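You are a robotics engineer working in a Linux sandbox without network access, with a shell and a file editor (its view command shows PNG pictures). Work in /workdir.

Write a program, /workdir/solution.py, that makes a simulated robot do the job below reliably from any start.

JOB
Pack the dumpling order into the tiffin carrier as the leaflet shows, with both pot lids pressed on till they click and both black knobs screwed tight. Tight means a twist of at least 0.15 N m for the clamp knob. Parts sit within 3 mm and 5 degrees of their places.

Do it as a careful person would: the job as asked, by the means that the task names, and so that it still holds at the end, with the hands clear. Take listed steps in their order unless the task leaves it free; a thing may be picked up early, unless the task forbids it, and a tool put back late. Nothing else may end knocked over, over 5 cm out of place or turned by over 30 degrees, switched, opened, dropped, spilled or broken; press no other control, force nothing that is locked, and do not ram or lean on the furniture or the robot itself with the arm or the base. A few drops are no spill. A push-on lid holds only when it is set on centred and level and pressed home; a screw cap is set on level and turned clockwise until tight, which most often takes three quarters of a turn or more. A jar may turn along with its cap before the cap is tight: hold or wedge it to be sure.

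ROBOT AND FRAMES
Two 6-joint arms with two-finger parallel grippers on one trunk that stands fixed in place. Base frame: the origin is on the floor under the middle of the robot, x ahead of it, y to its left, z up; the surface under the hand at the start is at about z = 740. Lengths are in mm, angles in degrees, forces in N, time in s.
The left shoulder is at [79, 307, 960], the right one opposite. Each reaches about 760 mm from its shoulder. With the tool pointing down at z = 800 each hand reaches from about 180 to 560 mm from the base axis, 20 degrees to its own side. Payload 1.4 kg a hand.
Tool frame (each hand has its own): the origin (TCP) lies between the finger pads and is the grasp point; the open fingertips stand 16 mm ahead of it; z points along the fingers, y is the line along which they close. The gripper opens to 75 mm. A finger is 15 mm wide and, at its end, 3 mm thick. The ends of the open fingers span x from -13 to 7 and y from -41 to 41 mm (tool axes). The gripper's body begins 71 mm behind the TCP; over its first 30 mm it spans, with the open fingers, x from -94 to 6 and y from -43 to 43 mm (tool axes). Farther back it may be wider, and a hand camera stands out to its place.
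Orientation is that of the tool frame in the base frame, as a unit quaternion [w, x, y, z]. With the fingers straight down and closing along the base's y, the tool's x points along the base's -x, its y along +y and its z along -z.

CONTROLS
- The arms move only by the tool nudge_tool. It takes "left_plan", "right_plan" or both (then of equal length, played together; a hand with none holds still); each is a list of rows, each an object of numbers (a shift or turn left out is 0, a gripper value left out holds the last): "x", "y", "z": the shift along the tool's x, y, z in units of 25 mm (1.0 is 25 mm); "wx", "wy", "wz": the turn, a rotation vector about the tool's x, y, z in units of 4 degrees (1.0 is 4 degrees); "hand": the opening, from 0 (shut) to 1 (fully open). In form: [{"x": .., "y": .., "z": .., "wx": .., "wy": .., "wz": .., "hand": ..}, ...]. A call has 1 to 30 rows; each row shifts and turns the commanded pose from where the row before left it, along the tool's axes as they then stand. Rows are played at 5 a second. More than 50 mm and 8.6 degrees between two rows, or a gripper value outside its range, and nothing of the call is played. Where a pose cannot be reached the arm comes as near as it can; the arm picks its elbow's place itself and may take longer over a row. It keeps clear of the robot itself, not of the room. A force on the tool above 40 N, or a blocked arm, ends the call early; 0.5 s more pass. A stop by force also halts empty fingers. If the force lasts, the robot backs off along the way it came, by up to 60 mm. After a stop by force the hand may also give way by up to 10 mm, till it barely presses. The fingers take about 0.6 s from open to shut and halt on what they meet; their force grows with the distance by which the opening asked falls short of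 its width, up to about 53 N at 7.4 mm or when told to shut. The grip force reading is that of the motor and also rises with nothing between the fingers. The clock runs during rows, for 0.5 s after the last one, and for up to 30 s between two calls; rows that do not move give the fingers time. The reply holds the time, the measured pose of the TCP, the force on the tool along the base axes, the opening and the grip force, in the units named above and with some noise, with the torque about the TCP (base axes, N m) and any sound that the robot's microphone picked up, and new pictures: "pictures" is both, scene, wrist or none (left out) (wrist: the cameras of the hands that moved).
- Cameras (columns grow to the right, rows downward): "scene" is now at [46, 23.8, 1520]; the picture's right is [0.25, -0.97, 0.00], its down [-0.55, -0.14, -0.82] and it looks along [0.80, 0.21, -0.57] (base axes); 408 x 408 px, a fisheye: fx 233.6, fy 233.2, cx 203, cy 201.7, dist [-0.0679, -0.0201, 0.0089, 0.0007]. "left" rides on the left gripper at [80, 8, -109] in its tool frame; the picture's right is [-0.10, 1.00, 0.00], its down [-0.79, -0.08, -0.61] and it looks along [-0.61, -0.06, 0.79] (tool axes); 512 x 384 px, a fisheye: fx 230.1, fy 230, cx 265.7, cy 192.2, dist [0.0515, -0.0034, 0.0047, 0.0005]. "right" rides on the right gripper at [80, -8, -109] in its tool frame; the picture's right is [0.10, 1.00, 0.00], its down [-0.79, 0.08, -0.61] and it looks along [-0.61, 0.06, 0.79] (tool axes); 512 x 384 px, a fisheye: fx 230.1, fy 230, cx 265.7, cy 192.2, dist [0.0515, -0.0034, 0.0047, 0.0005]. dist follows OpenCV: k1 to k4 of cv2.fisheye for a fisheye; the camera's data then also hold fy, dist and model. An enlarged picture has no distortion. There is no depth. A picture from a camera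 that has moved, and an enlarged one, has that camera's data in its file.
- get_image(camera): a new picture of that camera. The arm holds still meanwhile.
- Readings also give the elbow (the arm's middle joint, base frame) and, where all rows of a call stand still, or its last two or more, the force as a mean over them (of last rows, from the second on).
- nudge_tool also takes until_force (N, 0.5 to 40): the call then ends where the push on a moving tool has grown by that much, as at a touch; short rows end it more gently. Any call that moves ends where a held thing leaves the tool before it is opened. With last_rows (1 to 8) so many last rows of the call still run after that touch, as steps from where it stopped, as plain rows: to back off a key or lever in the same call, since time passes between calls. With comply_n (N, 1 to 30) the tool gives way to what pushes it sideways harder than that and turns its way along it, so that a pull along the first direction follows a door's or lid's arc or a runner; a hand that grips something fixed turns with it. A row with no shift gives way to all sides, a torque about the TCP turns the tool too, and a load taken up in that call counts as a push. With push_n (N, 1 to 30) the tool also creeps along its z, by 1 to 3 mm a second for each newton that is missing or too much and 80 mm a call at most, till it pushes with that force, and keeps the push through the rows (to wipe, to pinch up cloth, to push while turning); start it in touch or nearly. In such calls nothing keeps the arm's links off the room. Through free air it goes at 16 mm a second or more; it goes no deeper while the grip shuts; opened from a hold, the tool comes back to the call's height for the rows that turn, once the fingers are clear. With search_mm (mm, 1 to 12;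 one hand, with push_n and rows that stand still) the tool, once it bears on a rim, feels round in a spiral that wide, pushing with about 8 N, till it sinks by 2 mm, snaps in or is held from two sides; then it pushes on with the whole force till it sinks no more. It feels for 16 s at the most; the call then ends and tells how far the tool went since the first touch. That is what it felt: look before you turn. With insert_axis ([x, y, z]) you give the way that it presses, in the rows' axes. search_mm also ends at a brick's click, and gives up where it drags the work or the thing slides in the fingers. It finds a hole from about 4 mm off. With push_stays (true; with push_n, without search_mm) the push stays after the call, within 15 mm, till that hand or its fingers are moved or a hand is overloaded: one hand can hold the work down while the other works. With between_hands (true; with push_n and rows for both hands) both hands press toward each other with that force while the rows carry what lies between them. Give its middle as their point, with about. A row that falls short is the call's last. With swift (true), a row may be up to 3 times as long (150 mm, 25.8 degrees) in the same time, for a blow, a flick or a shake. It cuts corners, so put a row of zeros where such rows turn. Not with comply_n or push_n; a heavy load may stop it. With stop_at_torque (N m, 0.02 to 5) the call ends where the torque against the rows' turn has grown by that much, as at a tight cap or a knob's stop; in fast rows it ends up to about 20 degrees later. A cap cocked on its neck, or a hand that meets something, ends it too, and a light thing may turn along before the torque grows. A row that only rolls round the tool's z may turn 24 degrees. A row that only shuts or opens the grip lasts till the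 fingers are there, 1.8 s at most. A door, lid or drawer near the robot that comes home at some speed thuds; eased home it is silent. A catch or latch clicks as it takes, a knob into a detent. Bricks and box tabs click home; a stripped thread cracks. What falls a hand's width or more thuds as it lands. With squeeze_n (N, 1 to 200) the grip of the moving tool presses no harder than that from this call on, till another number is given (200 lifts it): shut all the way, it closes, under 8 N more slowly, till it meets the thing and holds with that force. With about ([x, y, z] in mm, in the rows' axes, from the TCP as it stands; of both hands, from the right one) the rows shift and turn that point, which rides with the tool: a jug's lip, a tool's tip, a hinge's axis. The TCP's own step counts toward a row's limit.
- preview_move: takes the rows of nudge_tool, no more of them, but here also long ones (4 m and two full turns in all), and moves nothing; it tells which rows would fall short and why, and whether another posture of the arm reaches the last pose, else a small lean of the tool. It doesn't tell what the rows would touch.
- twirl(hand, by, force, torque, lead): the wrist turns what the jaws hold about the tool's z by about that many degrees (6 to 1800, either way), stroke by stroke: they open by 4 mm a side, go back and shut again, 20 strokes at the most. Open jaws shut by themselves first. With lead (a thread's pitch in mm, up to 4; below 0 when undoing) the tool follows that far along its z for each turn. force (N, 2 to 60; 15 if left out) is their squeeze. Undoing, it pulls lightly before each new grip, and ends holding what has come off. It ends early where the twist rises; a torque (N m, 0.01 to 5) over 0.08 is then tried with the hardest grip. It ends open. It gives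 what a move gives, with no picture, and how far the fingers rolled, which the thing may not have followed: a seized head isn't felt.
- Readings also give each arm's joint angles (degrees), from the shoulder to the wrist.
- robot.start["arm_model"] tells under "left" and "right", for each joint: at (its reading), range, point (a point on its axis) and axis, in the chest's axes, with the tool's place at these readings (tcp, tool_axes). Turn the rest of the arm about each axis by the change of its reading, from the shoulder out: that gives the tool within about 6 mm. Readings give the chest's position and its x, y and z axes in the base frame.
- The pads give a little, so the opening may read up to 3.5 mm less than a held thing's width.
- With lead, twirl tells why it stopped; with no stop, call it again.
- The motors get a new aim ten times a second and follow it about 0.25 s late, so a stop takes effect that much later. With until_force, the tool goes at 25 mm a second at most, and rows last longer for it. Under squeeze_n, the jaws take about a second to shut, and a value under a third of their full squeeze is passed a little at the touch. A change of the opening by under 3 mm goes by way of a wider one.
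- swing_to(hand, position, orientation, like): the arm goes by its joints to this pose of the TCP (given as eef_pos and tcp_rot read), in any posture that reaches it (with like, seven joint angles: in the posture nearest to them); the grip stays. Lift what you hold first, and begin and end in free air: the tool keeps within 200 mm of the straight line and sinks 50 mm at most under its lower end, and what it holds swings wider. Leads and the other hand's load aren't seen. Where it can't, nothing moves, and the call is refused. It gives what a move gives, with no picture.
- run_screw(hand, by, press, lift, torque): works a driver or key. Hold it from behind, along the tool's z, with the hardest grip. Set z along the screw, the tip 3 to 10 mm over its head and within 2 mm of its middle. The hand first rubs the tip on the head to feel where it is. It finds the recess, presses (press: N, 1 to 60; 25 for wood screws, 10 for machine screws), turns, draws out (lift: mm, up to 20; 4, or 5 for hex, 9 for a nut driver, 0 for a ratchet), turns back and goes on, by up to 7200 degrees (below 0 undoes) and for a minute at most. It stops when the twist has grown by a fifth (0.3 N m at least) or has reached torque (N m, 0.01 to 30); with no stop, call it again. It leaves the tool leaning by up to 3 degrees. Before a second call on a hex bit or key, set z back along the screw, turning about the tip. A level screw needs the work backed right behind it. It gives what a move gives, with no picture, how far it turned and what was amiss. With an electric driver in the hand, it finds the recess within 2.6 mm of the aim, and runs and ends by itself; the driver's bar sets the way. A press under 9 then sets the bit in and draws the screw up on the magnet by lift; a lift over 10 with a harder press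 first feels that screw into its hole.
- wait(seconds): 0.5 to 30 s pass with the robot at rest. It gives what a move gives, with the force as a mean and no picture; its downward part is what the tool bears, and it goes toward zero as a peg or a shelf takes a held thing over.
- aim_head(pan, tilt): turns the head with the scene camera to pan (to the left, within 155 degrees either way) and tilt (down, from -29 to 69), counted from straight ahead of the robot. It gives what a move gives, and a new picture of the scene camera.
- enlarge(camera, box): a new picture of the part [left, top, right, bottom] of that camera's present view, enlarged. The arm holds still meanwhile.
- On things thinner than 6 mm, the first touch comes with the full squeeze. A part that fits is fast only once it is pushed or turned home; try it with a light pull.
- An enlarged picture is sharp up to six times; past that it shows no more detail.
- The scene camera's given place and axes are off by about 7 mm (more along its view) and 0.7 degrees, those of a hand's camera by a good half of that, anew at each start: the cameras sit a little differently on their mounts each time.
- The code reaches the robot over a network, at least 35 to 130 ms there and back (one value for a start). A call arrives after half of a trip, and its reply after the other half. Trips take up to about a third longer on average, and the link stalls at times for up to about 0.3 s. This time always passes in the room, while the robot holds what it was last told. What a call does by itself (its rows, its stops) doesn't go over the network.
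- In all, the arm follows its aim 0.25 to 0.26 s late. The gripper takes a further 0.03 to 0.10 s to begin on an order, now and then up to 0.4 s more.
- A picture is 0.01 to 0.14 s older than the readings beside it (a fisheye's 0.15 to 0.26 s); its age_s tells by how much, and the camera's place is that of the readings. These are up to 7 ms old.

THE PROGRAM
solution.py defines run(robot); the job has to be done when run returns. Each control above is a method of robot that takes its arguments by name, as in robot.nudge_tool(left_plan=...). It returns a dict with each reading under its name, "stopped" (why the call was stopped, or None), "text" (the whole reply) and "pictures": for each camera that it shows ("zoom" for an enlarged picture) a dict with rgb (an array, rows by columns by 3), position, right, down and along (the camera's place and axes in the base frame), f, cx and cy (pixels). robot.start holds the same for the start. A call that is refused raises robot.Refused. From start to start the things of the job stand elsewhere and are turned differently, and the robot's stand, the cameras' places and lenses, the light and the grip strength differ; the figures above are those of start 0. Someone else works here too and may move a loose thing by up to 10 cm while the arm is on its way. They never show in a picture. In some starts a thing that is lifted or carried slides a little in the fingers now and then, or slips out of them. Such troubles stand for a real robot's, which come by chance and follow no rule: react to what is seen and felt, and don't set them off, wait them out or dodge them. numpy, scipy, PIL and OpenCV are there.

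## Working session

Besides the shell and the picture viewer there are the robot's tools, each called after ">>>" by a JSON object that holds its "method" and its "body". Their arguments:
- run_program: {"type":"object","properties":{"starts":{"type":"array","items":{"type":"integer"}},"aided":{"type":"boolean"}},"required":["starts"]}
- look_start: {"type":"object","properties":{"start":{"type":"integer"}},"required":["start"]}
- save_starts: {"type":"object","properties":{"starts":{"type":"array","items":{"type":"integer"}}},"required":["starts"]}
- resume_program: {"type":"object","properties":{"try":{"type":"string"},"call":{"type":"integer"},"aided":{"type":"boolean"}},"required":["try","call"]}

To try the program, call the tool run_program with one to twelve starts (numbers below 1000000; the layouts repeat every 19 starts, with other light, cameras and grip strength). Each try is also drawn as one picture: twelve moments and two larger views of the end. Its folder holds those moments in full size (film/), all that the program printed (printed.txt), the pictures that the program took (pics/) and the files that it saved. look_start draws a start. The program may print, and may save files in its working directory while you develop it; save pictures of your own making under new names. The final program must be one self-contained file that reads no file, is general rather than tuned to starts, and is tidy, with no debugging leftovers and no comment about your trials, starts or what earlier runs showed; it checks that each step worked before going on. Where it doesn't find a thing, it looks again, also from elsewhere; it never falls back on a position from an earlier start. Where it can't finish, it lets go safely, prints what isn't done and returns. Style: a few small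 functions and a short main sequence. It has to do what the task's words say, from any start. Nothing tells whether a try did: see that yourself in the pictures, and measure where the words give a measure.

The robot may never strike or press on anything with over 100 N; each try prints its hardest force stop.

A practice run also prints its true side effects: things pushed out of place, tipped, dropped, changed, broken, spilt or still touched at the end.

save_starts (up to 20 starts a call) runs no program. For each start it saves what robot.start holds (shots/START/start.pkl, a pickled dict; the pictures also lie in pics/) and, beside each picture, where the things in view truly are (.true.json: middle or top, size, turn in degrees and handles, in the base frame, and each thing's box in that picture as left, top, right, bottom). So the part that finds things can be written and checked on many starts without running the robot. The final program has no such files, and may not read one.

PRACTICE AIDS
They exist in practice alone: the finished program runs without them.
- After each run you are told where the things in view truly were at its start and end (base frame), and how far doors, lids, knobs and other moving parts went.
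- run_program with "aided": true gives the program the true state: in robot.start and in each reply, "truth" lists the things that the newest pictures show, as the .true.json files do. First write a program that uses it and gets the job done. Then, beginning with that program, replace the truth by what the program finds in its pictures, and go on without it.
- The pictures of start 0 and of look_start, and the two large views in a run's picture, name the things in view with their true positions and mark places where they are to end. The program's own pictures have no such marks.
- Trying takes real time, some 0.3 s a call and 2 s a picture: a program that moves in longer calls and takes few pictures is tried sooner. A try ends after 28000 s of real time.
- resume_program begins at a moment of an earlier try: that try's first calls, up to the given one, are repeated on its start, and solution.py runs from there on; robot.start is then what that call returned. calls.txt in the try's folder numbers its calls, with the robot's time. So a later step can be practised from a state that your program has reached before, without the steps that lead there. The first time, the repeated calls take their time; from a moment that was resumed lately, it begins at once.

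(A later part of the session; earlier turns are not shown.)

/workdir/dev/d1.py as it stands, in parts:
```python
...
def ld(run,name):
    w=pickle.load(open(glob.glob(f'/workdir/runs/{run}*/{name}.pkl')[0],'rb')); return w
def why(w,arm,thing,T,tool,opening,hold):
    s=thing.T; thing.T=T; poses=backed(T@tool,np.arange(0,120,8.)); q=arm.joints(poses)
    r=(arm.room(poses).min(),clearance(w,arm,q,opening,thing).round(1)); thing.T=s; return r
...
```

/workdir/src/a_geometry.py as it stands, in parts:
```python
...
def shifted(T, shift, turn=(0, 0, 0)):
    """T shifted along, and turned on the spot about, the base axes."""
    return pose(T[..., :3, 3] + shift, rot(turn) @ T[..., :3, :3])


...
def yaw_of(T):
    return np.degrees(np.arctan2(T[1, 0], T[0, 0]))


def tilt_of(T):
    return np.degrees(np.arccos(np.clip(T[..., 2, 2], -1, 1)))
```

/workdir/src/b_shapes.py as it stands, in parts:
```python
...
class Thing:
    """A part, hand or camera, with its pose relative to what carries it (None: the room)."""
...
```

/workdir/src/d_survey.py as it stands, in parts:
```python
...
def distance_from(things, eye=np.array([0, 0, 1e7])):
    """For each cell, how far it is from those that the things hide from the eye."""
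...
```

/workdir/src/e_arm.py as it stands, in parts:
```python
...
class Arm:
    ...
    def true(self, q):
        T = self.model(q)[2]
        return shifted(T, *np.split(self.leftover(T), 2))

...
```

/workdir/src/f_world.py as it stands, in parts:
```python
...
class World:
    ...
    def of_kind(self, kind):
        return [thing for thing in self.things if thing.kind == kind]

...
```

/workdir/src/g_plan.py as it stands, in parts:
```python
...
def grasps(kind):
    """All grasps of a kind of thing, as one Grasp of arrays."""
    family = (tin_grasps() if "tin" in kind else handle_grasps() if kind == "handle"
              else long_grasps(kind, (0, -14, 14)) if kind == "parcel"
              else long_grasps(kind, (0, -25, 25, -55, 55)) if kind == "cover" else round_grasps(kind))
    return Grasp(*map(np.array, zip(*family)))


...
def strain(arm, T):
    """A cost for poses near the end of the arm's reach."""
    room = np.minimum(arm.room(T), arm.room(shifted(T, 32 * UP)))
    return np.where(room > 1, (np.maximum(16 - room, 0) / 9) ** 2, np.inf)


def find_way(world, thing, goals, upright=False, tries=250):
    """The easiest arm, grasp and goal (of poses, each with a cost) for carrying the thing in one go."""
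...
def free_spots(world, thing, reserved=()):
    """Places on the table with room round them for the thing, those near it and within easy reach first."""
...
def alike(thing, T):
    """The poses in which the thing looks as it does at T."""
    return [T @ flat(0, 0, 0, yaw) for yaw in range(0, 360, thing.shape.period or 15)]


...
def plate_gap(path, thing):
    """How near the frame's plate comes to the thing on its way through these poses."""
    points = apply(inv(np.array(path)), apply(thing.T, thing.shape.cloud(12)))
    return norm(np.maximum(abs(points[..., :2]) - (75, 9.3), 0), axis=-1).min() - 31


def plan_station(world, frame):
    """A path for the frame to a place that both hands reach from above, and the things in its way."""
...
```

>>> {"method": "run_program", "body": {"starts": [20,21,24,30], "aided": true}}

```text
start 20: the program ran to its end; ended at 1031 s after 680 calls; force stops 0; side effects: tiffin parcel1 broken; picture: runs/027_start20/film.png
truly, at the start (base frame, mm): carrier frame middle [623.0, 69.0, 815.0], turned -82.0 degrees; parcel tin middle [692.0, 313.0, 758.0], turned -89.0 degrees; steamed leaf parcel middle [431.0, 425.0, 748.0], turned 8.0 degrees; steamed leaf parcel middle [418.0, 500.0, 748.0], turned 44.0 degrees; steamed leaf parcel middle [551.0, 500.0, 748.0], turned -103.0 degrees; parcel tin middle [572.0, -168.0, 758.0], turned -89.0 degrees; steamed leaf parcel middle [453.0, 343.0, 748.0], turned 154.0 degrees; steamed leaf parcel middle [439.0, 255.0, 748.0], turned -179.0 degrees; steamed leaf parcel middle [441.0, 130.0, 748.0], turned 26.0 degrees; sauce tin middle [567.0, 332.0, 758.0], turned -99.0 degrees; sauce pot middle [456.0, 34.0, 751.0], turned -72.0 degrees; sauce pot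 middle [432.0, -41.0, 751.0], turned -13.0 degrees; chilli dish middle [453.0, -220.0, 750.0], turned 103.0 degrees; tin cover middle [683.0, -200.0, 747.0], turned -89.0 degrees; carrying handle middle [723.0, 86.0, 762.0], turned -90.0 degrees; sauce pot lid middle [440.0, -119.0, 745.0], turned -22.0 degrees
truly, at the end (base frame, mm): carrier frame middle [411.0, -2.0, 815.0], turned -89.0 degrees; parcel tin middle [410.0, -3.0, 765.0], turned -89.0 degrees; steamed leaf parcel middle [409.0, -53.0, 759.0], turned 0.0 degrees; steamed leaf parcel middle [465.0, 124.0, 750.0], turned 60.0 degrees; steamed leaf parcel middle [551.0, 500.0, 748.0], turned -103.0 degrees; parcel tin middle [502.0, 98.0, 762.0], turned -30.0 degrees; steamed leaf parcel middle [549.0, 75.0, 755.0], turned -121.0 degrees; steamed leaf parcel middle [410.0, 48.0, 759.0], turned 179.0 degrees; steamed leaf parcel middle [408.0, -4.0, 759.0], turned 1.0 degrees; sauce tin middle [567.0, 332.0, 758.0], turned -99.0 degrees; sauce pot middle [531.0, -341.0, 751.0], turned 167.0 degrees; sauce pot middle [494.0, -282.0, 751.0], turned -102.0 degrees; chilli dish middle [453.0, -220.0, 750.0], turned 103.0 degrees; tin cover middle [683.0, -200.0, 747.0], turned -89.0 degrees; carrying handle middle [723.0, 86.0, 762.0], turned -90.0 degrees; sauce pot lid middle [433.0, -399.0, 745.0], turned -111.0 degrees
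Setback [333] the yellow tin hasn't gone down the rods ['pack', 'thread']
Setback [421] the fingers missed the parcel ['pack', 'set_in', 'take_hold']
Setback [441] the parcel is not where it was ['pick_up', 'reach_for', 'see']
Setback [464] the hand can't get to the parcel ['pack', 'pick_up', 'reach_for']
Setback [579] the parcel is not in its place ['pack', 'set_in', 'look_down']
Setback [603] the fingers missed the parcel ['pack', 'pick_up', 'take_hold']
Setback [618] the parcel is out of reach ['pack', 'bring_near']
Setback [630] the parcel is out of reach ['pack', 'bring_near']
Setback [642] the parcel is out of reach ['pack', 'bring_near']
Setback [654] the parcel is out of reach ['pack', 'bring_near']
Setback [666] the parcel is out of reach ['pack', 'bring_near']
Setback [678] the parcel is out of reach ['pack', 'bring_near']
! open [6, 7, 8, 9, 10, 11, 12, 13, 14, 15, 16, 17, 18, 19, 20]
t=1031 calls 680

start 21: the program ran to its end; ended at 2393 s after 1292 calls; force stops 0; side effects: none; picture: runs/027_start21/film.png
truly, at the start (base frame, mm): carrier frame middle [572.0, -27.0, 815.0], turned -96.0 degrees; parcel tin middle [700.0, 295.0, 758.0], turned -114.0 degrees; steamed leaf parcel middle [410.0, 220.0, 748.0], turned -165.0 degrees; steamed leaf parcel middle [369.0, 407.0, 748.0], turned 0.0 degrees; steamed leaf parcel middle [509.0, 414.0, 748.0], turned 2.0 degrees; parcel tin middle [504.0, -351.0, 758.0], turned -74.0 degrees; steamed leaf parcel middle [394.0, 163.0, 748.0], turned -1.0 degrees; steamed leaf parcel middle [395.0, 100.0, 748.0], turned -9.0 degrees; steamed leaf parcel middle [403.0, 29.0, 748.0], turned 13.0 degrees; sauce tin middle [532.0, 228.0, 758.0], turned -89.0 degrees; sauce pot middle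 [475.0, -55.0, 751.0], turned 51.0 degrees; sauce pot middle [413.0, -188.0, 751.0], turned -100.0 degrees; chilli dish middle [380.0, -459.0, 750.0], turned -76.0 degrees; tin cover middle [655.0, -284.0, 747.0], turned -84.0 degrees; carrying handle middle [683.0, -28.0, 762.0], turned -95.0 degrees; sauce pot lid middle [404.0, -46.0, 745.0], turned 112.0 degrees
truly, at the end (base frame, mm): carrier frame middle [368.0, -5.0, 815.0], turned -91.0 degrees; parcel tin middle [368.0, -4.0, 765.0], turned 89.0 degrees; parcel tin middle [368.0, -4.0, 801.0], turned 89.0 degrees; sauce tin middle [369.0, -5.0, 837.0], turned 89.0 degrees; tin cover middle [369.0, -5.0, 862.0], turned 89.0 degrees; carrying handle middle [369.0, -4.0, 891.0], turned -90.0 degrees; clamp knob middle [370.0, 91.0, 882.0], turned 66.0 degrees; clamp knob middle [367.0, -101.0, 881.0], turned 52.0 degrees
Setback [330] the parcel is off its place ['pack', 'set_in']
Setback [363] the parcel has shifted in the fingers ['set_in', 'align', 'check_held']
Setback [1237] the knob doesn't come tight ['tighten', 'screw']
! open []
t=2393 calls 1292

start 24: the program ran to its end; ended at 468 s after 237 calls; force stops 0; side effects: none; picture: runs/027_start24/film.png
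truly, at the start (base frame, mm): carrier frame middle [553.0, 30.0, 815.0], turned -90.0 degrees; parcel tin middle [649.0, 287.0, 758.0], turned -83.0 degrees; steamed leaf parcel middle [439.0, 490.0, 748.0], turned 88.0 degrees; steamed leaf parcel middle [365.0, 373.0, 748.0], turned -8.0 degrees; steamed leaf parcel middle [400.0, 275.0, 748.0], turned 20.0 degrees; parcel tin middle [493.0, -226.0, 758.0], turned -85.0 degrees; steamed leaf parcel middle [506.0, 181.0, 748.0], turned 12.0 degrees; steamed leaf parcel middle [409.0, 59.0, 748.0], turned 16.0 degrees; steamed leaf parcel middle [406.0, -31.0, 748.0], turned -119.0 degrees; sauce tin middle [517.0, 325.0, 758.0], turned 85.0 degrees; sauce pot middle [681.0, 5.0, 751.0], turned -151.0 degrees; sauce pot middle [383.0, -103.0, 751.0], turned 91.0 degrees; chilli dish middle [482.0, -427.0, 750.0], turned -18.0 degrees; tin cover middle [634.0, -218.0, 747.0], turned -96.0 degrees; carrying handle middle [620.0, 47.0, 762.0], turned 88.0 degrees; sauce pot lid middle [401.0, -165.0, 745.0], turned 95.0 degrees
truly, at the end (base frame, mm): carrier frame middle [376.0, -2.0, 815.0], turned -90.0 degrees; parcel tin middle [649.0, 287.0, 758.0], turned -83.0 degrees; steamed leaf parcel middle [439.0, 490.0, 748.0], turned 88.0 degrees; steamed leaf parcel middle [365.0, 373.0, 748.0], turned -8.0 degrees; steamed leaf parcel middle [400.0, 275.0, 748.0], turned 20.0 degrees; parcel tin middle [493.0, -226.0, 758.0], turned -85.0 degrees; steamed leaf parcel middle [506.0, 181.0, 748.0], turned 12.0 degrees; steamed leaf parcel middle [401.0, 182.0, 748.0], turned 0.0 degrees; steamed leaf parcel middle [407.0, -359.0, 748.0], turned -179.0 degrees; sauce tin middle [486.0, 27.0, 758.0], turned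 91.0 degrees; sauce pot middle [681.0, 5.0, 751.0], turned -151.0 degrees; sauce pot middle [538.0, -366.0, 751.0], turned 167.0 degrees; chilli dish middle [482.0, -427.0, 750.0], turned -18.0 degrees; tin cover middle [634.0, -218.0, 747.0], turned -96.0 degrees; carrying handle middle [620.0, 47.0, 762.0], turned 88.0 degrees; sauce pot lid middle [401.0, -165.0, 745.0], turned 95.0 degrees
Setback [173] the blue tin is out of reach ['pack', 'bring_near']
Setback [187] the blue tin is out of reach ['pack', 'bring_near']
Setback [199] the blue tin is out of reach ['pack', 'bring_near']
Setback [211] the blue tin is out of reach ['pack', 'bring_near']
Setback [223] the blue tin is out of reach ['pack', 'bring_near']
Setback [235] the blue tin is out of reach ['pack', 'bring_near']
! open [0, 1, 2, 3, 4, 5, 6, 7, 8, 9, 10, 11, 12, 13, 14, 15, 16, 17, 18, 19, 20]
t=468 calls 237

start 30: the program ran to its end; ended at 283 s after 207 calls; force stops 0; side effects: none; picture: runs/027_start30/film.png
truly, at the start (base frame, mm): carrier frame middle [603.0, 130.0, 815.0], turned -90.0 degrees; parcel tin middle [693.0, 406.0, 758.0], turned -90.0 degrees; steamed leaf parcel middle [476.0, 467.0, 748.0], turned 4.0 degrees; steamed leaf parcel middle [582.0, 549.0, 748.0], turned 165.0 degrees; steamed leaf parcel middle [456.0, 359.0, 748.0], turned -164.0 degrees; parcel tin middle [560.0, -160.0, 758.0], turned -98.0 degrees; steamed leaf parcel middle [434.0, 295.0, 748.0], turned -9.0 degrees; steamed leaf parcel middle [476.0, 212.0, 748.0], turned 3.0 degrees; steamed leaf parcel middle [467.0, 143.0, 748.0], turned -175.0 degrees; sauce tin middle [581.0, 368.0, 758.0], turned -91.0 degrees; sauce pot middle [481.0, 91.0, 751.0], turned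 -4.0 degrees; sauce pot middle [452.0, -52.0, 751.0], turned 76.0 degrees; chilli dish middle [440.0, 29.0, 750.0], turned -99.0 degrees; tin cover middle [692.0, -109.0, 747.0], turned -93.0 degrees; carrying handle middle [728.0, 136.0, 762.0], turned -91.0 degrees; sauce pot lid middle [437.0, -284.0, 745.0], turned -48.0 degrees
truly, at the end (base frame, mm): carrier frame middle [603.0, 130.0, 815.0], turned -90.0 degrees; parcel tin middle [693.0, 406.0, 758.0], turned -90.0 degrees; steamed leaf parcel middle [476.0, 467.0, 748.0], turned 4.0 degrees; steamed leaf parcel middle [582.0, 549.0, 748.0], turned 165.0 degrees; steamed leaf parcel middle [456.0, 359.0, 748.0], turned -164.0 degrees; parcel tin middle [560.0, -160.0, 758.0], turned -98.0 degrees; steamed leaf parcel middle [434.0, 295.0, 748.0], turned -9.0 degrees; steamed leaf parcel middle [505.0, 291.0, 748.0], turned 90.0 degrees; steamed leaf parcel middle [399.0, 217.0, 748.0], turned 91.0 degrees; sauce tin middle [581.0, 368.0, 758.0], turned -91.0 degrees; sauce pot middle [450.0, -201.0, 751.0], turned -20.0 degrees; sauce pot middle [509.0, -309.0, 751.0], turned 0.0 degrees; chilli dish middle [438.0, -356.0, 750.0], turned -173.0 degrees; tin cover middle [692.0, -109.0, 747.0], turned -93.0 degrees; carrying handle middle [728.0, 136.0, 762.0], turned -91.0 degrees; sauce pot lid middle [437.0, -284.0, 745.0], turned -48.0 degrees
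Setback [119] the frame's way can't be cleared ['fetch_frame']
Setback [133] the frame's way can't be cleared ['fetch_frame']
Setback [145] the frame's way can't be cleared ['fetch_frame']
Setback [157] the frame's way can't be cleared ['fetch_frame']
Setback [169] the frame's way can't be cleared ['fetch_frame']
Setback [181] the frame's way can't be cleared ['fetch_frame']
Setback [193] the frame's way can't be cleared ['fetch_frame']
Setback [205] the frame's way can't be cleared ['fetch_frame']
! open [0, 1, 2, 3, 4, 5, 6, 7, 8, 9, 10, 11, 12, 13, 14, 15, 16, 17, 18, 19, 20]
t=283 calls 207
```

```bash
cd /workdir; cut -c1-200 runs/027_start30/log.txt | grep -v "arrive\|^\[[0-9]*\] \(reach_for\|pick_up\|set_down\)" | head -50; grep "^s11" -A1 dev/p1.out; grep "^s5 " -A1 dev/p1.out;  cut -c1-200 runs/027_start24/log.txt | grep -v "arrive\|^\[[0-9]*\] \(reach_for\|pick_up\|set_down\)" | head -60
```

```text
[12] survey 19 {}
[18] attempt_get_ready 0.78 l [-1.9 -2.7 -1.5 -0.2 0.8 -0.6]
[20] attempt_get_ready 0.69 l [1.5 0.3 0.2 -0.8 0.2 0.6]
[27] attempt_get_ready 0.71 r [-2.2 -3.2 1.6 -0.5 0.6 0.3]
[29] attempt_get_ready 0.72 r [0.4 -0.2 -1.0 0.3 -0.9 -0.2]
-- pick parcel [461.6 140.1 740.0 4.4] left cost 0.0 tilt 0 [0.0 0.0 23.5]
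   width 24.8
    let go [46] hand [394.9 217.6 761.4] F [0.0, -0.5, 0.1] M [-0.01, -0.01, -0.02] w 24.8 [394.4 215.4 740.4] tilt 0.3
-- lies parcel [394.1 215.4 740.0 -90.0] world [394.1 215.4 740.0 -90.0]
-- pick parcel [471.0 209.5 740.0 1.8] left cost 0.0 tilt 0 [0.0 0.0 23.5]
   width 22.8
    let go [61] hand [500.9 285.1 762.9] F [-0.2, 0.1, 0.0] M [-0.03, 0.04, -0.01] w 22.4 [500.9 288.2 740.8] tilt 0.4
-- lies parcel [499.8 288.2 740.0 90.1] world [499.8 288.2 740.0 90.1]
-- pick pot [475.5 87.5 740.0 0.4] right cost 2.0 tilt 30 [-5.5 0.0 26.4]
   width 36.8
    let go [82] hand [435.1 -201.2 763.6] F [0.0, 0.0, -0.1] M [-0.04, 0.0, -0.03] w 36.8 [444.1 -203.9 740.9] tilt 0.4
-- lies pot [444.0 -205.1 740.0 -15.0] world [444.0 -205.1 740.0 -15.0]
-- pick pot [445.4 -54.6 740.0 0.6] right cost 0.0 tilt 0 [0.0 0.0 25.0]
   width 36.8
    let go [99] hand [502.5 -311.6 766.1] F [-0.7, 0.0, 0.8] M [0.0, -0.01, 0.0] w 36.8 [502.7 -312.5 741.2] tilt 0.1
-- lies pot [502.6 -313.4 740.0 -75.0] world [502.6 -313.4 740.0 -75.0]
-- pick dish [434.3 26.9 740.0 -0.0] right cost 0.0 tilt 0 [0.0 0.0 25.0]
   width 33.6
    let go [116] hand [432.8 -359.5 763.4] F [0.1, 0.2, 1.7] M [0.01, 0.0, 0.01] w 33.6 [431.9 -360.1 741.7] tilt 0.1
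-- lies dish [432.0 -360.1 740.0 -75.0] world [432.0 -360.1 740.0 -75.0]
Setback [119] the frame's way can't be cleared ['fetch_frame']
[133] survey 19 {}
Setback [133] the frame's way can't be cleared ['fetch_frame']
[145] survey 19 {}
Setback [145] the frame's way can't be cleared ['fetch_frame']
[157] survey 19 {}
Setback [157] the frame's way can't be cleared ['fetch_frame']
[169] survey 19 {}
Setback [169] the frame's way can't be cleared ['fetch_frame']
[181] survey 19 {}
Setback [181] the frame's way can't be cleared ['fetch_frame']
[193] survey 19 {}
Setback [193] the frame's way can't be cleared ['fetch_frame']
[205] survey 19 {}
Setback [205] the frame's way can't be cleared ['fetch_frame']
! open [0, 1, 2, 3, 4, 5, 6, 7, 8, 9, 10, 11, 12, 13, 14, 15, 16, 17, 18, 19, 20]
t=283 calls 207
   frame [598.4 126.7 740.0 89.7] [598.4 126.7 740.0 89.7]
s11 par:l0.0(t0) ->[489.5 300 90] pot:l0.0(t0) ->[405.5 180 -120] pot:r0.0(t0) ->[441.5 -192 45] dis:r0.0(t0) ->[501.5 -288 -60] lid:r0.0(t0) ->[429.5 -348 0] kno:r2.0(t30) ->[525.5 -348 -30] 
    blu:l3.3(t22) par:l0.0(t0) par:l0.2(t10) par:l0.0(t0) yel:r0.4(t10) par:l0.0(t0) par:l0.0(t0) par:l3.4(t20) red:l0.0(t0) dis:r0.0(t0) pot:r0.0(t0) pot:l0.0(t0) lid:r0.0(t0) lid:r0.7(t10) **near **rake cover [679.3 -91.6 87.5] r t40 room 20 off [6.5 -29.5 4.5] stroke [-98.5 -17.4 -0.0] cov:r2.5(t30) han:l1.1(t48) kno:r1.3(t20) **near kno:l2.5(t38) ->[513.5 180 0] kno:l0.0(t0) screw l screw r screw l 0 17s
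s5 par:l0.0(t0) ->[389 180 180] par:r0.4(t10) ->[389 -348 0] pot:r0.0(t0) ->[521 -372 45] kno:l0.0(t0) ->[425 228 -120] kno:r0.0(t0) ->[401 -228 45] 
    blu:l0.6(t14) par:r0.2(t10) par:l0.2(t10) par:l0.0(t0) yel:r0.4(t10) par:l0.0(t0) par:l0.2(t10) **near par:l3.0(t30) ->[425 444 45] par:l1.0(t20) red:l0.0(t0) dis:r0.0(t0) pot:r0.0(t0) **near pot:r3.3(t49) ->[485 108 75] pot:l0.0(t0) lid:r0.0(t0) lid:r0.0(t0) cov:r3.5(t30) han:l0.5(t32) kno:r0.0(t0) kno:l0.0(t0) screw l screw r screw l 0 42s
[12] survey 18 {'blue tin': 1}
[18] attempt_get_ready 0.73 l [-0.6 -1.8 -2.3 -0.2 0.4 -0.6]
[20] attempt_get_ready 0.66 l [0.4 -1.1 1.3 0.6 0.0 0.4]
[27] attempt_get_ready 0.83 r [-4.1 -0.5 0.1 -0.2 0.2 0.0]
[29] attempt_get_ready 0.78 r [1.0 -0.6 -0.4 0.7 -0.5 -0.1]
[42] survey 19 {} new blue tin [642.2 282.2 740.0 96.2]
-- pick parcel [400.3 57.5 740.0 15.8] left cost 0.0 tilt 0 [0.0 0.0 23.5]
   width 22.6
    let go [57] hand [392.4 181.0 761.4] F [-0.9, 0.4, 0.0] M [0.02, 0.0, 0.01] w 22.6 [393.7 180.7 740.1] tilt 0.2
-- lies parcel [393.9 180.8 740.0 -0.6] world [393.9 180.8 740.0 -0.6]
-- pick parcel [397.1 -32.7 740.0 60.4] right cost 0.0 tilt 0 [0.0 0.0 23.5]
   width 24.7
    let go [75] hand [392.2 -360.6 765.0] F [0.1, -0.3, 0.3] M [0.0, 0.01, 0.02] w 21.6 [394.0 -360.6 740.9] tilt 0.1
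-- lies parcel [393.4 -361.1 740.0 -0.5] world [393.4 -361.1 740.0 -0.5]
-- pick pot [372.5 -104.2 740.0 -0.7] right cost 0.0 tilt 0 [0.0 0.0 25.0]
   width 37.0
    let go [94] hand [524.2 -374.1 762.3] F [-0.5, 0.4, 0.8] M [-0.03, 0.02, 0.04] w 37.0 [524.5 -371.6 739.8] tilt 0.3
-- lies pot [524.1 -370.6 740.0 75.0] world [524.1 -370.6 740.0 75.0]
-- pick knob [466.9 15.9 740.0 0.1] right cost 0.0 tilt 0 [0.0 0.0 19.5]
   width 24.5
    let go [113] hand [394.3 -228.3 760.1] F [-0.8, 0.2, 0.0] M [0.0, 0.01, 0.01] w 24.5 [396.0 -228.9 741.1] tilt 0.4
-- lies knob [396.9 -229.1 740.0 45.0] world [396.9 -229.1 740.0 45.0]
-- pick knob [462.8 -78.0 740.0 0.1] right cost 0.0 tilt 0 [0.0 0.0 19.5]
   width 24.7
    let go [130] hand [406.7 -420.5 759.9] F [-0.7, 1.1, 2.4] M [-0.01, -0.02, -0.01] w 24.7 [406.4 -420.5 740.4] tilt 0.1
-- lies knob [406.8 -419.3 740.0 -60.0] world [406.8 -419.3 740.0 -60.0]
== draw [545.4 27.7 740.0 89.2] -> [370.0 0.0]
[153] draw_frame_see 0.61 l [-0.4 -1.2 1.5 0.4 -0.2 -0.1] | frame 0.77 [0.3 -1.8 -0.0 -0.0 -0.0 -0.8]
[155] draw_frame_see 0.69 r [-1.1 -0.2 0.4 0.1 0.2 0.0] | frame 0.85 [-0.7 0.7 -0.0 0.0 -0.0 0.5]
   frame [367.0 -3.1 740.0 89.7]
== step 0 blue tin 0 [155] t=267
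-- near blue tin
-- pick red tin [512.2 322.3 740.0 84.5] left cost 0.0 tilt 0 [0.0 41.0 27.0]
   width 2.6
    let go [170] hand [437.2 23.0 765.9] F [-0.2, -0.2, 0.6] M [0.09, 0.08, -0.01] w 2.6 [476.7 23.3 739.1] tilt 0.3
-- lies red tin [477.2 23.9 740.0 90.0] world [477.2 23.9 740.0 90.0]
== step 0 blue tin 0 [173] t=320
-- near blue tin
Setback [173] the blue tin is out of reach ['pack', 'bring_near']
[187] survey 19 {}
== step 0 blue tin 0 [187] t=347
-- near blue tin
Setback [187] the blue tin is out of reach ['pack', 'bring_near']
[199] survey 19 {}
== step 0 blue tin 0 [199] t=372
-- near blue tin
Setback [199] the blue tin is out of reach ['pack', 'bring_near']
[211] survey 19 {}
== step 0 blue tin 0 [211] t=397
-- near blue tin
Setback [211] the blue tin is out of reach ['pack', 'bring_near']
[223] survey 19 {}
== step 0 blue tin 0 [223] t=421
-- near blue tin
Setback [223] the blue tin is out of reach ['pack', 'bring_near']
[235] survey 19 {}
== step 0 blue tin 0 [235] t=444
-- near blue tin
Setback [235] the blue tin is out of reach ['pack', 'bring_near']
! open [0, 1, 2, 3, 4, 5, 6, 7, 8, 9, 10, 11, 12, 13, 14, 15, 16, 17, 18, 19, 20]
```

View /workdir/runs/027_start30/film.png

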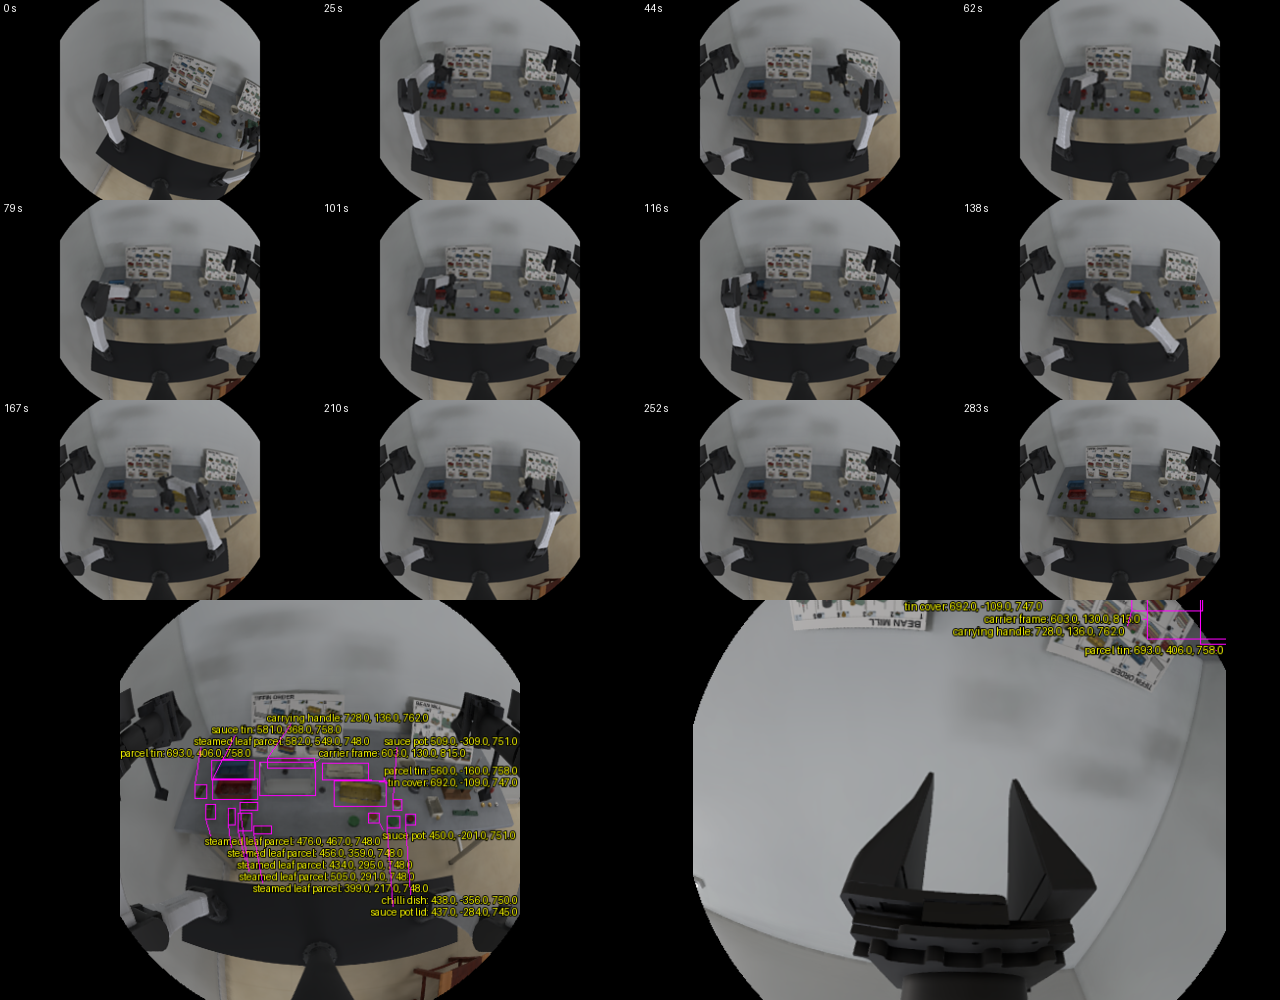

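```bash
cd /workdir && ls shots | tr '\n' ' '; python3 - <<'EOF'
import json,glob
for s in (1,2,5,11):
    f=sorted(glob.glob(f'/workdir/shots/{s}/pics/*scene*.true.json'))[0]
    t=json.load(open(f)); t=t if isinstance(t,list) else t.get('things',t)
    print(s,[(x['name'][-5:],x['centre'][:2],x['yaw']) for x in t if x['name'] in('carrier frame','tin cover','sauce tin','parcel tin')])
EOF
ls runs/027_start30 | grep pkl; cat dev/d1.py
```

```text
0 1 10 11 12 13 14 15 16 17 18 2 3 4 5 6 7 8 9 1 [('frame', [623.0, 69.0], -82.0), ('l tin', [692.0, 313.0], -89.0), ('l tin', [572.0, -168.0], -89.0), ('e tin', [566.0, 332.0], -99.0), ('cover', [683.0, -200.0], -89.0)]
2 [('frame', [572.0, -27.0], -96.0), ('l tin', [700.0, 295.0], -114.0), ('l tin', [504.0, -351.0], -74.0), ('e tin', [532.0, 228.0], -89.0), ('cover', [655.0, -284.0], -84.0)]
5 [('frame', [553.0, 30.0], -90.0), ('l tin', [649.0, 287.0], -83.0), ('l tin', [493.0, -226.0], -85.0), ('e tin', [517.0, 325.0], 85.0), ('cover', [634.0, -218.0], -96.0)]
11 [('frame', [603.0, 130.0], -90.0), ('l tin', [693.0, 406.0], -90.0), ('l tin', [560.0, -160.0], -98.0), ('e tin', [581.0, 368.0], -91.0), ('cover', [692.0, -109.0], -93.0)]
calls.pkl
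end.pkl
fetch_133.pkl
fetch_145.pkl
fetch_157.pkl
fetch_169.pkl
fetch_181.pkl
fetch_193.pkl
fetch_205.pkl
fetch_30.pkl
ready.pkl
stock_119.pkl
stock_133.pkl
stock_145.pkl
stock_157.pkl
stock_169.pkl
stock_181.pkl
stock_193.pkl
from load import *
def ld(run,name):
    w=pickle.load(open(glob.glob(f'/workdir/runs/{run}*/{name}.pkl')[0],'rb')); return w
def why(w,arm,thing,T,tool,opening,hold):
    s=thing.T; thing.T=T; poses=backed(T@tool,np.arange(0,120,8.)); q=arm.joints(poses)
    r=(arm.room(poses).min(),clearance(w,arm,q,opening,thing).round(1)); thing.T=s; return r
if __name__=='__main__':
  for run in ('019_start10','019_start2'):
    w=ld(run,'end'); t=[t for t in w.of_kind('parcel') if t.parent][0]; print(run,fmt(t.local[:3,3]),yaw_of(t.local))
    G=grasps('parcel')
    for a in w.arms:
        c=G.cost+strain(a,t.T@G.pick)
        for g in np.argsort(c)[:4]:
            print(a.side,'%.1f'%c[g],fmt(G.hold[g][:3,3]),'%.0f'%(180-tilt_of(G.hold[g])),*why(w,a,t,t.T,G.pick[g],G.opening[g],G.hold[g]))
```

>>> {"method": "save_starts", "body": {"starts": [19,22,23,25,26,27,28,29,31,32,33,34,35,36,37,24,43,49,30,68]}}

```text
shots/19: start.pkl, pics/000_scene.true.json, pics/000_right.true.json, pics/000_left.true.json
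shots/22: start.pkl, pics/000_scene.true.json, pics/000_right.true.json, pics/000_left.true.json
shots/23: start.pkl, pics/000_scene.true.json, pics/000_right.true.json, pics/000_left.true.json
shots/25: start.pkl, pics/000_scene.true.json, pics/000_right.true.json, pics/000_left.true.json
shots/26: start.pkl, pics/000_scene.true.json, pics/000_right.true.json, pics/000_left.true.json
shots/27: start.pkl, pics/000_scene.true.json, pics/000_right.true.json, pics/000_left.true.json
shots/28: start.pkl, pics/000_scene.true.json, pics/000_right.true.json, pics/000_left.true.json
shots/29: start.pkl, pics/000_scene.true.json, pics/000_right.true.json, pics/000_left.true.json
shots/31: start.pkl, pics/000_scene.true.json, pics/000_right.true.json, pics/000_left.true.json
shots/32: start.pkl, pics/000_scene.true.json, pics/000_right.true.json, pics/000_left.true.json
shots/33: start.pkl, pics/000_scene.true.json, pics/000_right.true.json, pics/000_left.true.json
shots/34: start.pkl, pics/000_scene.true.json, pics/000_right.true.json, pics/000_left.true.json
shots/35: start.pkl, pics/000_scene.true.json, pics/000_right.true.json, pics/000_left.true.json
shots/36: start.pkl, pics/000_scene.true.json, pics/000_right.true.json, pics/000_left.true.json
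shots/37: start.pkl, pics/000_scene.true.json, pics/000_right.true.json, pics/000_left.true.json
shots/24: start.pkl, pics/000_scene.true.json, pics/000_right.true.json, pics/000_left.true.json
shots/43: start.pkl, pics/000_scene.true.json, pics/000_right.true.json, pics/000_left.true.json
shots/49: start.pkl, pics/000_scene.true.json, pics/000_right.true.json, pics/000_left.true.json
shots/30: start.pkl, pics/000_scene.true.json, pics/000_right.true.json, pics/000_left.true.json
shots/68: start.pkl, pics/000_scene.true.json, pics/000_right.true.json, pics/000_left.true.json
```

```bash
cd /workdir/dev && export OMP_NUM_THREADS=1 OPENBLAS_NUM_THREADS=1; cat maps.py | head -40; cat > d2.py <<'EOF'
from d1 import *
w=ld('027_start30','fetch_133')
for t in w.things: print(t.kind,fmt([*t.at[:2],yaw_of(t.T)]),end='; ')
print('\nbounds',w.bounds,[fmt(a.errors) for a in w.arms])
frame=w.of_kind('frame')[0]; path,bl=plan_station(w,frame); print(fmt(path[-1][:2,3]),[(b.kind,fmt(b.at),plate_gap(path,b),plate_gap([frame.T],b)) for b in bl])
reserved = [Thing("frame", T) for T in [*path[::2], *shifted(path[-1], box((-20, 20), (-20, 20), [0]))]]
for t in bl:
    sp=list(itertools.islice(free_spots(w,t,reserved),16)); print([fmt(s[:2,3]) for s in sp])
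    G=grasps(t.kind)
    for a in w.arms:
        c=G.cost+strain(a,t.T@G.pick)
        for g in np.argsort(c)[:4]:
            print(a.side,'%.1f'%c[g],fmt(G.hold[g][:3,3]),'%.0f'%(180-tilt_of(G.hold[g])),*why(w,a,t,t.T,G.pick[g],G.opening[g],G.hold[g]))
w=ld('027_start24','s0_187')
for t in w.things: print(t.kind,fmt([*t.at[:2],yaw_of(t.T)]),end='; ')
print('\nbounds',w.bounds,[fmt(a.errors) for a in w.arms])
t=w.of_kind('blue tin')[0]; G=grasps(t.kind); a=w.arms[0]; c=G.cost+strain(a,t.T@G.pick)
for g in np.argsort(c)[:6]:
    print(a.side,'%.1f'%c[g],fmt(G.hold[g][:3,3]),'%.0f'%(180-tilt_of(G.hold[g])),*why(w,a,t,t.T,G.pick[g],G.opening[g],G.hold[g]))
im=np.clip((w.ground-TABLE)/2,0,255).astype(np.uint8); im=np.dstack([im]*3); im[distance_from(w.things)==0]=(0,200,0); im[(w.leeway<0)]=(0,0,255); cv2.imwrite('/workdir/pics/a.png',im[::-1,::-1])
EOF
python3 d2.py
```

```text
from load import *
COL={'frame':(150,150,150),'blue tin':(40,110,200),'yellow tin':(220,190,40),'red tin':(200,40,40),'cover':(230,220,180),'handle':(150,90,40),'parcel':(90,150,40),'pot':(230,120,60),'dish':(40,50,140),'lid':(40,200,90),'knob':(10,10,10)}
def draw(things,front,wall,strangers,k=.45,title=''):
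    Hh,Ww=int(660*k),int(1200*k); im=np.full((Hh,Ww,3),255,np.uint8)
    px=lambda P:np.c_[(620-P[:,1])*k,(900-P[:,0])*k].round().astype(np.int32)
    v,u=np.indices((Hh,Ww)); X,Y=900-v/k,620-u/k
    i=np.clip(((X-CORNER[0])/CELL).astype(int),0,CELLS[0]-1); j=np.clip(((Y-CORNER[1])/CELL).astype(int),0,CELLS[1]-1)
    im[X<front]=(215,200,170); im[strangers[i,j]>TABLE+1]=(255,180,255)
    for s in (1,-1):
        for r in (489,534,616): cv2.circle(im,tuple(px(np.array([[60,300*s]]))[0].tolist()),int(r*k),(200,200,200),1)
    for t in sorted(things,key=lambda t:t.at[2]):
        for b in t.shape.blocks: cv2.fillConvexPoly(im,cv2.convexHull(px(apply(t.T,b[0]))),COL[t.kind])
    cv2.putText(im,title,(5,18),0,.6,(0,0,0)); im[-1]=0; im[:,-1]=0
    return im
if __name__=='__main__':
    W=pickle.load(open('worlds.pkl','rb'))
    ims=[draw([Thing(k,T) for k,T in W[s][0]],*W[s][1:],k=.4,title=str(s)) for s in range(19)]
    sheet(ims,4,'a.png')
blue tin [687.1 401.7 89.5]; yellow tin [553.6 -163.3 81.8]; red tin [576.2 363.7 88.7]; cover [685.3 -112.2 86.8]; parcel [394.2 214.5 -89.6]; parcel [429.4 292.6 170.1]; parcel [499.5 287.7 89.7]; parcel [471.8 464.1 2.1]; parcel [577.6 545.3 164.6]; parcel [451.7 356.5 16.2]; pot [443.9 -203.7 -15.0]; pot [502.0 -312.2 -74.9]; dish [431.7 -359.0 -75.0]; lid [429.8 -286.5 0.2]; lid [433.0 -129.3 -0.2]; handle [721.1 132.1 88.9]; frame [598.4 126.7 89.8]; knob [672.3 149.6 0.5]; knob [574.0 -11.7 -0.1]; 
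bounds (np.float64(370.0), np.float64(641.615)) ['[0.1 0.2 0.2 1.6 -2.0 -2.3 7.7 7.4 -1.7 0.1 -0.2 -0.1 -0.3 0.5 -0.8 -0.0 -0.5 -0.1]', '[-0.1 0.2 0.2 2.0 0.6 -3.6 3.5 -4.4 -0.8 -0.2 0.0 -0.1 0.2 -0.4 -1.4 0.1 0.1 -0.1]']
[412.0 0.0] [('lid', '[433.0 -129.3 740.0]', np.float64(2.9078269917026915), np.float64(185.72768788635327))]
['[503.0 -384.0]', '[479.0 -408.0]', '[407.0 -420.0]', '[575.0 -312.0]', '[419.0 408.0]', '[407.0 516.0]', '[599.0 -336.0]', '[611.0 -300.0]', '[443.0 516.0]', '[635.0 -264.0]', '[635.0 -324.0]', '[659.0 -288.0]', '[671.0 -324.0]', '[695.0 -276.0]', '[647.0 264.0]', '[707.0 -312.0]']
left 2.0 [-3.9 3.9 19.4] 30 38.352747900596924 [ 2.4  9.3 16.2 23.1 30.1 37.  43.9 50.9 57.8 64.7 71.6 78.6 85.5 92.4 99.4]
left 2.0 [0.0 5.5 19.4] 30 26.235002940015022 [ 2.4  9.3 16.2 23.1 30.1 37.  43.9 50.9 57.8 64.7 71.6 78.6 85.5 92.4 99.4]
left 2.0 [-5.3 1.4 19.4] 30 29.538246300568765 [ 2.4  9.3 16.2 23.1 30.1 36.2 43.9 50.9 57.8 64.7 71.6 78.6 85.5 92.4 99.4]
left 2.0 [-4.8 2.8 19.4] 30 35.74222519406398 [ 2.4  9.3 16.2 23.1 30.1 37.  43.9 50.9 57.8 64.7 71.6 78.6 85.5 92.4 99.4]
right 0.0 [0.0 0.0 18.0] 0 22.236562376651868 [  2.4  10.4  18.4  22.5  22.5  25.   28.4  58.4  66.4  74.4  82.4  90.4  98.4 106.4 114.4]
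right 0.0 [0.0 0.0 18.0] 0 21.616941302842406 [  2.4  10.4  18.4  22.   22.3  25.   28.4  58.4  66.4  74.4  82.4  90.4  98.4 106.4 114.4]
right 0.0 [0.0 0.0 18.0] 0 21.86020156861815 [  2.4  10.4  18.4  26.4  27.4  27.4  50.4  58.4  66.4  74.4  82.4  90.4  98.4 106.4 114.4]
right 0.0 [0.0 0.0 18.0] 0 21.486747734647878 [  2.4  10.4  18.4  23.3  23.8  25.   28.4  58.4  66.4  74.4  82.4  90.4  98.4 106.4 114.4]
yellow tin [480.1 -229.0 93.8]; red tin [476.2 24.0 90.3]; cover [621.3 -222.5 83.6]; parcel [497.6 177.7 11.1]; parcel [436.2 487.2 87.5]; parcel [393.6 180.3 -0.7]; parcel [393.9 273.7 19.0]; parcel [359.7 372.1 171.7]; parcel [393.4 -360.8 -0.1]; pot [523.1 -369.2 74.9]; pot [670.1 -1.0 -0.1]; dish [467.6 -430.1 0.2]; lid [367.0 -280.7 -0.8]; lid [389.9 -166.9 -0.1]; handle [610.2 42.1 87.1]; frame [367.5 -3.9 89.4]; knob [397.4 -229.5 45.0]; knob [407.4 -418.1 -60.0]; blue tin [641.7 281.4 96.3]; 
bounds (np.float64(320.99), np.float64(539.23)) ['[-0.1 0.9 0.1 -1.4 -0.7 1.5 3.5 8.4 -1.5 0.4 -0.9 -0.3 -0.1 0.5 -0.9 0.2 -0.3 0.0]', '[-0.1 0.8 -0.1 -1.9 -0.7 1.1 -7.5 -0.4 -0.3 -0.2 -0.7 -0.4 -0.3 0.3 -1.9 0.5 -0.4 0.0]']
left 0.2 [0.0 41.0 27.0] 0 17.933776797018623 [-18. -18. -18. -18. -18. -18. -18. -18. -18. -18. -18. -18. -18. -18. -18.]
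left 0.3 [0.0 41.0 27.0] 0 14.119771250516983 [-18. -18. -18. -18. -18. -18. -18. -18. -18. -18. -18. -18. -18. -18. -18.]
left 0.6 [-1.6 41.0 27.1] 10 20.061261331231037 [-18. -18. -18. -18. -18. -18. -18. -18. -18. -18. -18. -18. -18. -18. -18.]
left 0.6 [-1.6 41.0 27.1] 10 20.935319509988204 [-18. -18. -18. -18. -18. -18. -18. -18. -18. -18. -18. -18. -18. -18. -18.]
left 0.6 [1.6 41.0 27.1] 10 12.430234317089017 [-18. -18. -18. -18. -18. -18. -18. -18. -18. -18. -18. -18. -18. -18. -18.]
left 0.6 [0.0 41.0 27.0] 0 39.77530927345606 [-18.  -16.  -13.5 -10.8  -9.6  -9.1  -8.8  -6.7  -4.7  -0.8   1.3   3.3   7.3   9.4  11.4]
```

View /workdir/pics/a.png

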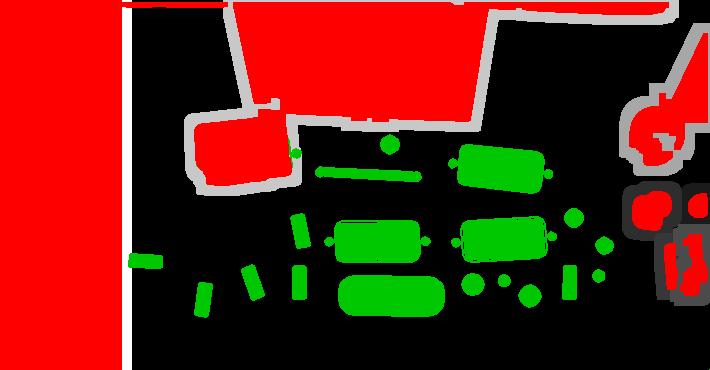

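```bash
cd /workdir/dev && export OMP_NUM_THREADS=1 OPENBLAS_NUM_THREADS=1; ls ../runs/027_start24/pics | head -40 | tr '\n' ' '; cat > d2.py <<'EOF'
from d1 import *
w=ld('027_start30','fetch_133')
frame=w.of_kind('frame')[0]; path,bl=plan_station(w,frame)
reserved = [Thing("frame", T) for T in [*path[::2], *shifted(path[-1], box((-20, 20), (-20, 20), [0]))]]
t=bl[0]; a=w.arms[1]; G=grasps('lid')
for sp in list(itertools.islice(free_spots(w,t,reserved),16)):
    c=G.cost+strain(a,sp@G.pick); g=c.argmin()
    print(fmt(sp[:2,3]),'%.1f'%c[g],*why(w,a,t,sp,G.pick[g],50,G.hold[g]))
print(find_way(w,t,[(T,0) for sp in itertools.islice(free_spots(w,t,reserved),16) for T in alike(t,sp)],tries=3000))
im=np.clip((w.ground-TABLE)/2,0,255).astype(np.uint8); im=np.dstack([im]*3); im[distance_from(w.things)==0]=(0,200,0); im[(w.leeway<0)]=(0,0,255); cv2.imwrite('/workdir/pics/b.png',im[::-1,::-1])
EOF
python3 d2.py
```

```text
000_left.json 000_left.png 000_right.json 000_right.png 000_scene.json 000_scene.png 001_scene.json 001_scene.png 003_zoom.json 003_zoom.png 004_zoom.json 004_zoom.png 005_zoom.json 005_zoom.png 006_zoom.json 006_zoom.png 007_zoom.json 007_zoom.png 008_zoom.json 008_zoom.png 009_zoom.json 009_zoom.png 010_zoom.json 010_zoom.png 011_zoom.json 011_zoom.png 012_zoom.json 012_zoom.png 013_left.json 013_left.png 015_zoom.json 015_zoom.png 017_left.json 017_left.png 020_left.json 020_left.png 023_left.json 023_left.png 026_right.json 026_right.png [503.0 -384.0] 0.0 11.796464532842919 [-9.4 -9.  -2.8 -0.2  3.8  5.1  5.1  5.1  5.1  5.1  5.2 10.  18.  26.  34. ]
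[479.0 -408.0] 0.0 17.04495179044558 [-8.9 -8.9 -8.9 -8.9 -8.9 -8.9 -8.9 -8.9 -8.9 -6.  -4.4 -1.9 -0.2  2.4  3.8]
[407.0 -420.0] 0.0 28.55508718253484 [-11.4 -11.  -11.1 -11.1 -10.8 -10.6 -10.4  -9.9  -9.   -8.9  -8.4  -8.2  -3.9   0.6   2.9]
[575.0 -312.0] 0.0 -2.9678510314466067 [  2.5  10.5  18.5  25.5  29.   29.   29.   58.5  66.5  74.5  82.5  90.5  98.5 106.5 114.5]
[419.0 408.0] inf -12.39511672554298 [-10.3  -5.1   0.1   5.2  10.4  15.5  20.6  25.8  30.9  35.9  41.   46.   51.   56.   61. ]
[407.0 516.0] inf -12.39511672554298 [-12.7  -8.1  -3.4   1.2   5.9  10.5  15.1  19.7  24.3  28.9  33.4  38.   42.5  47.   51.5]
[599.0 -336.0] 0.7 3.674280523248658 [  2.5  10.4  18.2  26.1  34.   41.9  49.8  57.6  65.5  73.4  81.3  89.1  97.  104.9 112.8]
[611.0 -300.0] 1.3 27.89124112099067 [  2.5  10.   15.7  16.6  19.6  20.5  19.4  19.9  25.6  70.1  77.7  85.2  92.7 100.2 107.7]
[443.0 516.0] inf -12.39511672554298 [-13.1  -8.5  -4.    0.6   5.1   9.7  14.2  18.8  23.3  27.8  32.3  36.7  41.2  45.6  50. ]
[635.0 -264.0] 2.0 38.28894563018409 [ 2.5  9.4 12.3 12.9 15.5 16.1 15.1 15.7 20.9 27.8 71.8 78.7 85.6 92.5 99.5]
[635.0 -324.0] 2.0 38.68328550943674 [ 2.5  3.8  5.2  5.7  7.8 12.  14.2 15.1 17.3 21.1 26.2 36.2 43.1 52.6 62.1]
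[659.0 -288.0] 2.0 24.753285646748978 [ 2.5  9.4 16.3 23.3 24.6 24.2 24.7 25.5 26.1 27.8 71.8 78.7 85.6 92.5 99.5]
[671.0 -324.0] 2.2 14.847231930743519 [ 2.5  9.4  9.1  5.7 11.6 11.8 14.4 15.7 17.8 19.3 21.3 33.1 40.  47.  53.9]
[695.0 -276.0] 2.5 22.244423071230045 [-3.5 -1.9  4.4 10.7 17.  23.4 40.3 46.6 52.9 59.2 65.5 71.8 78.1 84.4 90.7]
[647.0 264.0] inf -12.39511672554298 [-11.2  -6.2  -1.2   3.8   8.7  13.7  18.6  23.6  28.5  33.4  38.2  43.1  47.9  52.8  57.5]
[707.0 -312.0] 2.9 29.9203924204096 [ 2.5  8.2 13.8 14.3 14.2 14.3 20.  25.8 17.1 22.9 60.  65.8 40.1 45.9 51.6]
Way(arm=<load.Arm object at 0x7fe647e29be0>, grasp=Grasp(pick=array([[-1.,  0.,  0.,  0.],
       [ 0.,  1.,  0.,  0.],
       [ 0.,  0., -1., 18.],
       [ 0.,  0.,  0.,  1.]]), hold=array([[-1.,  0.,  0.,  0.],
       [ 0.,  1.,  0.,  0.],
       [ 0.,  0., -1., 18.],
       [ 0.,  0.,  0.,  1.]]), opening=np.int64(57), cost=np.float64(0.0)), goal=np.int64(53), cost=np.float64(0.0))
```

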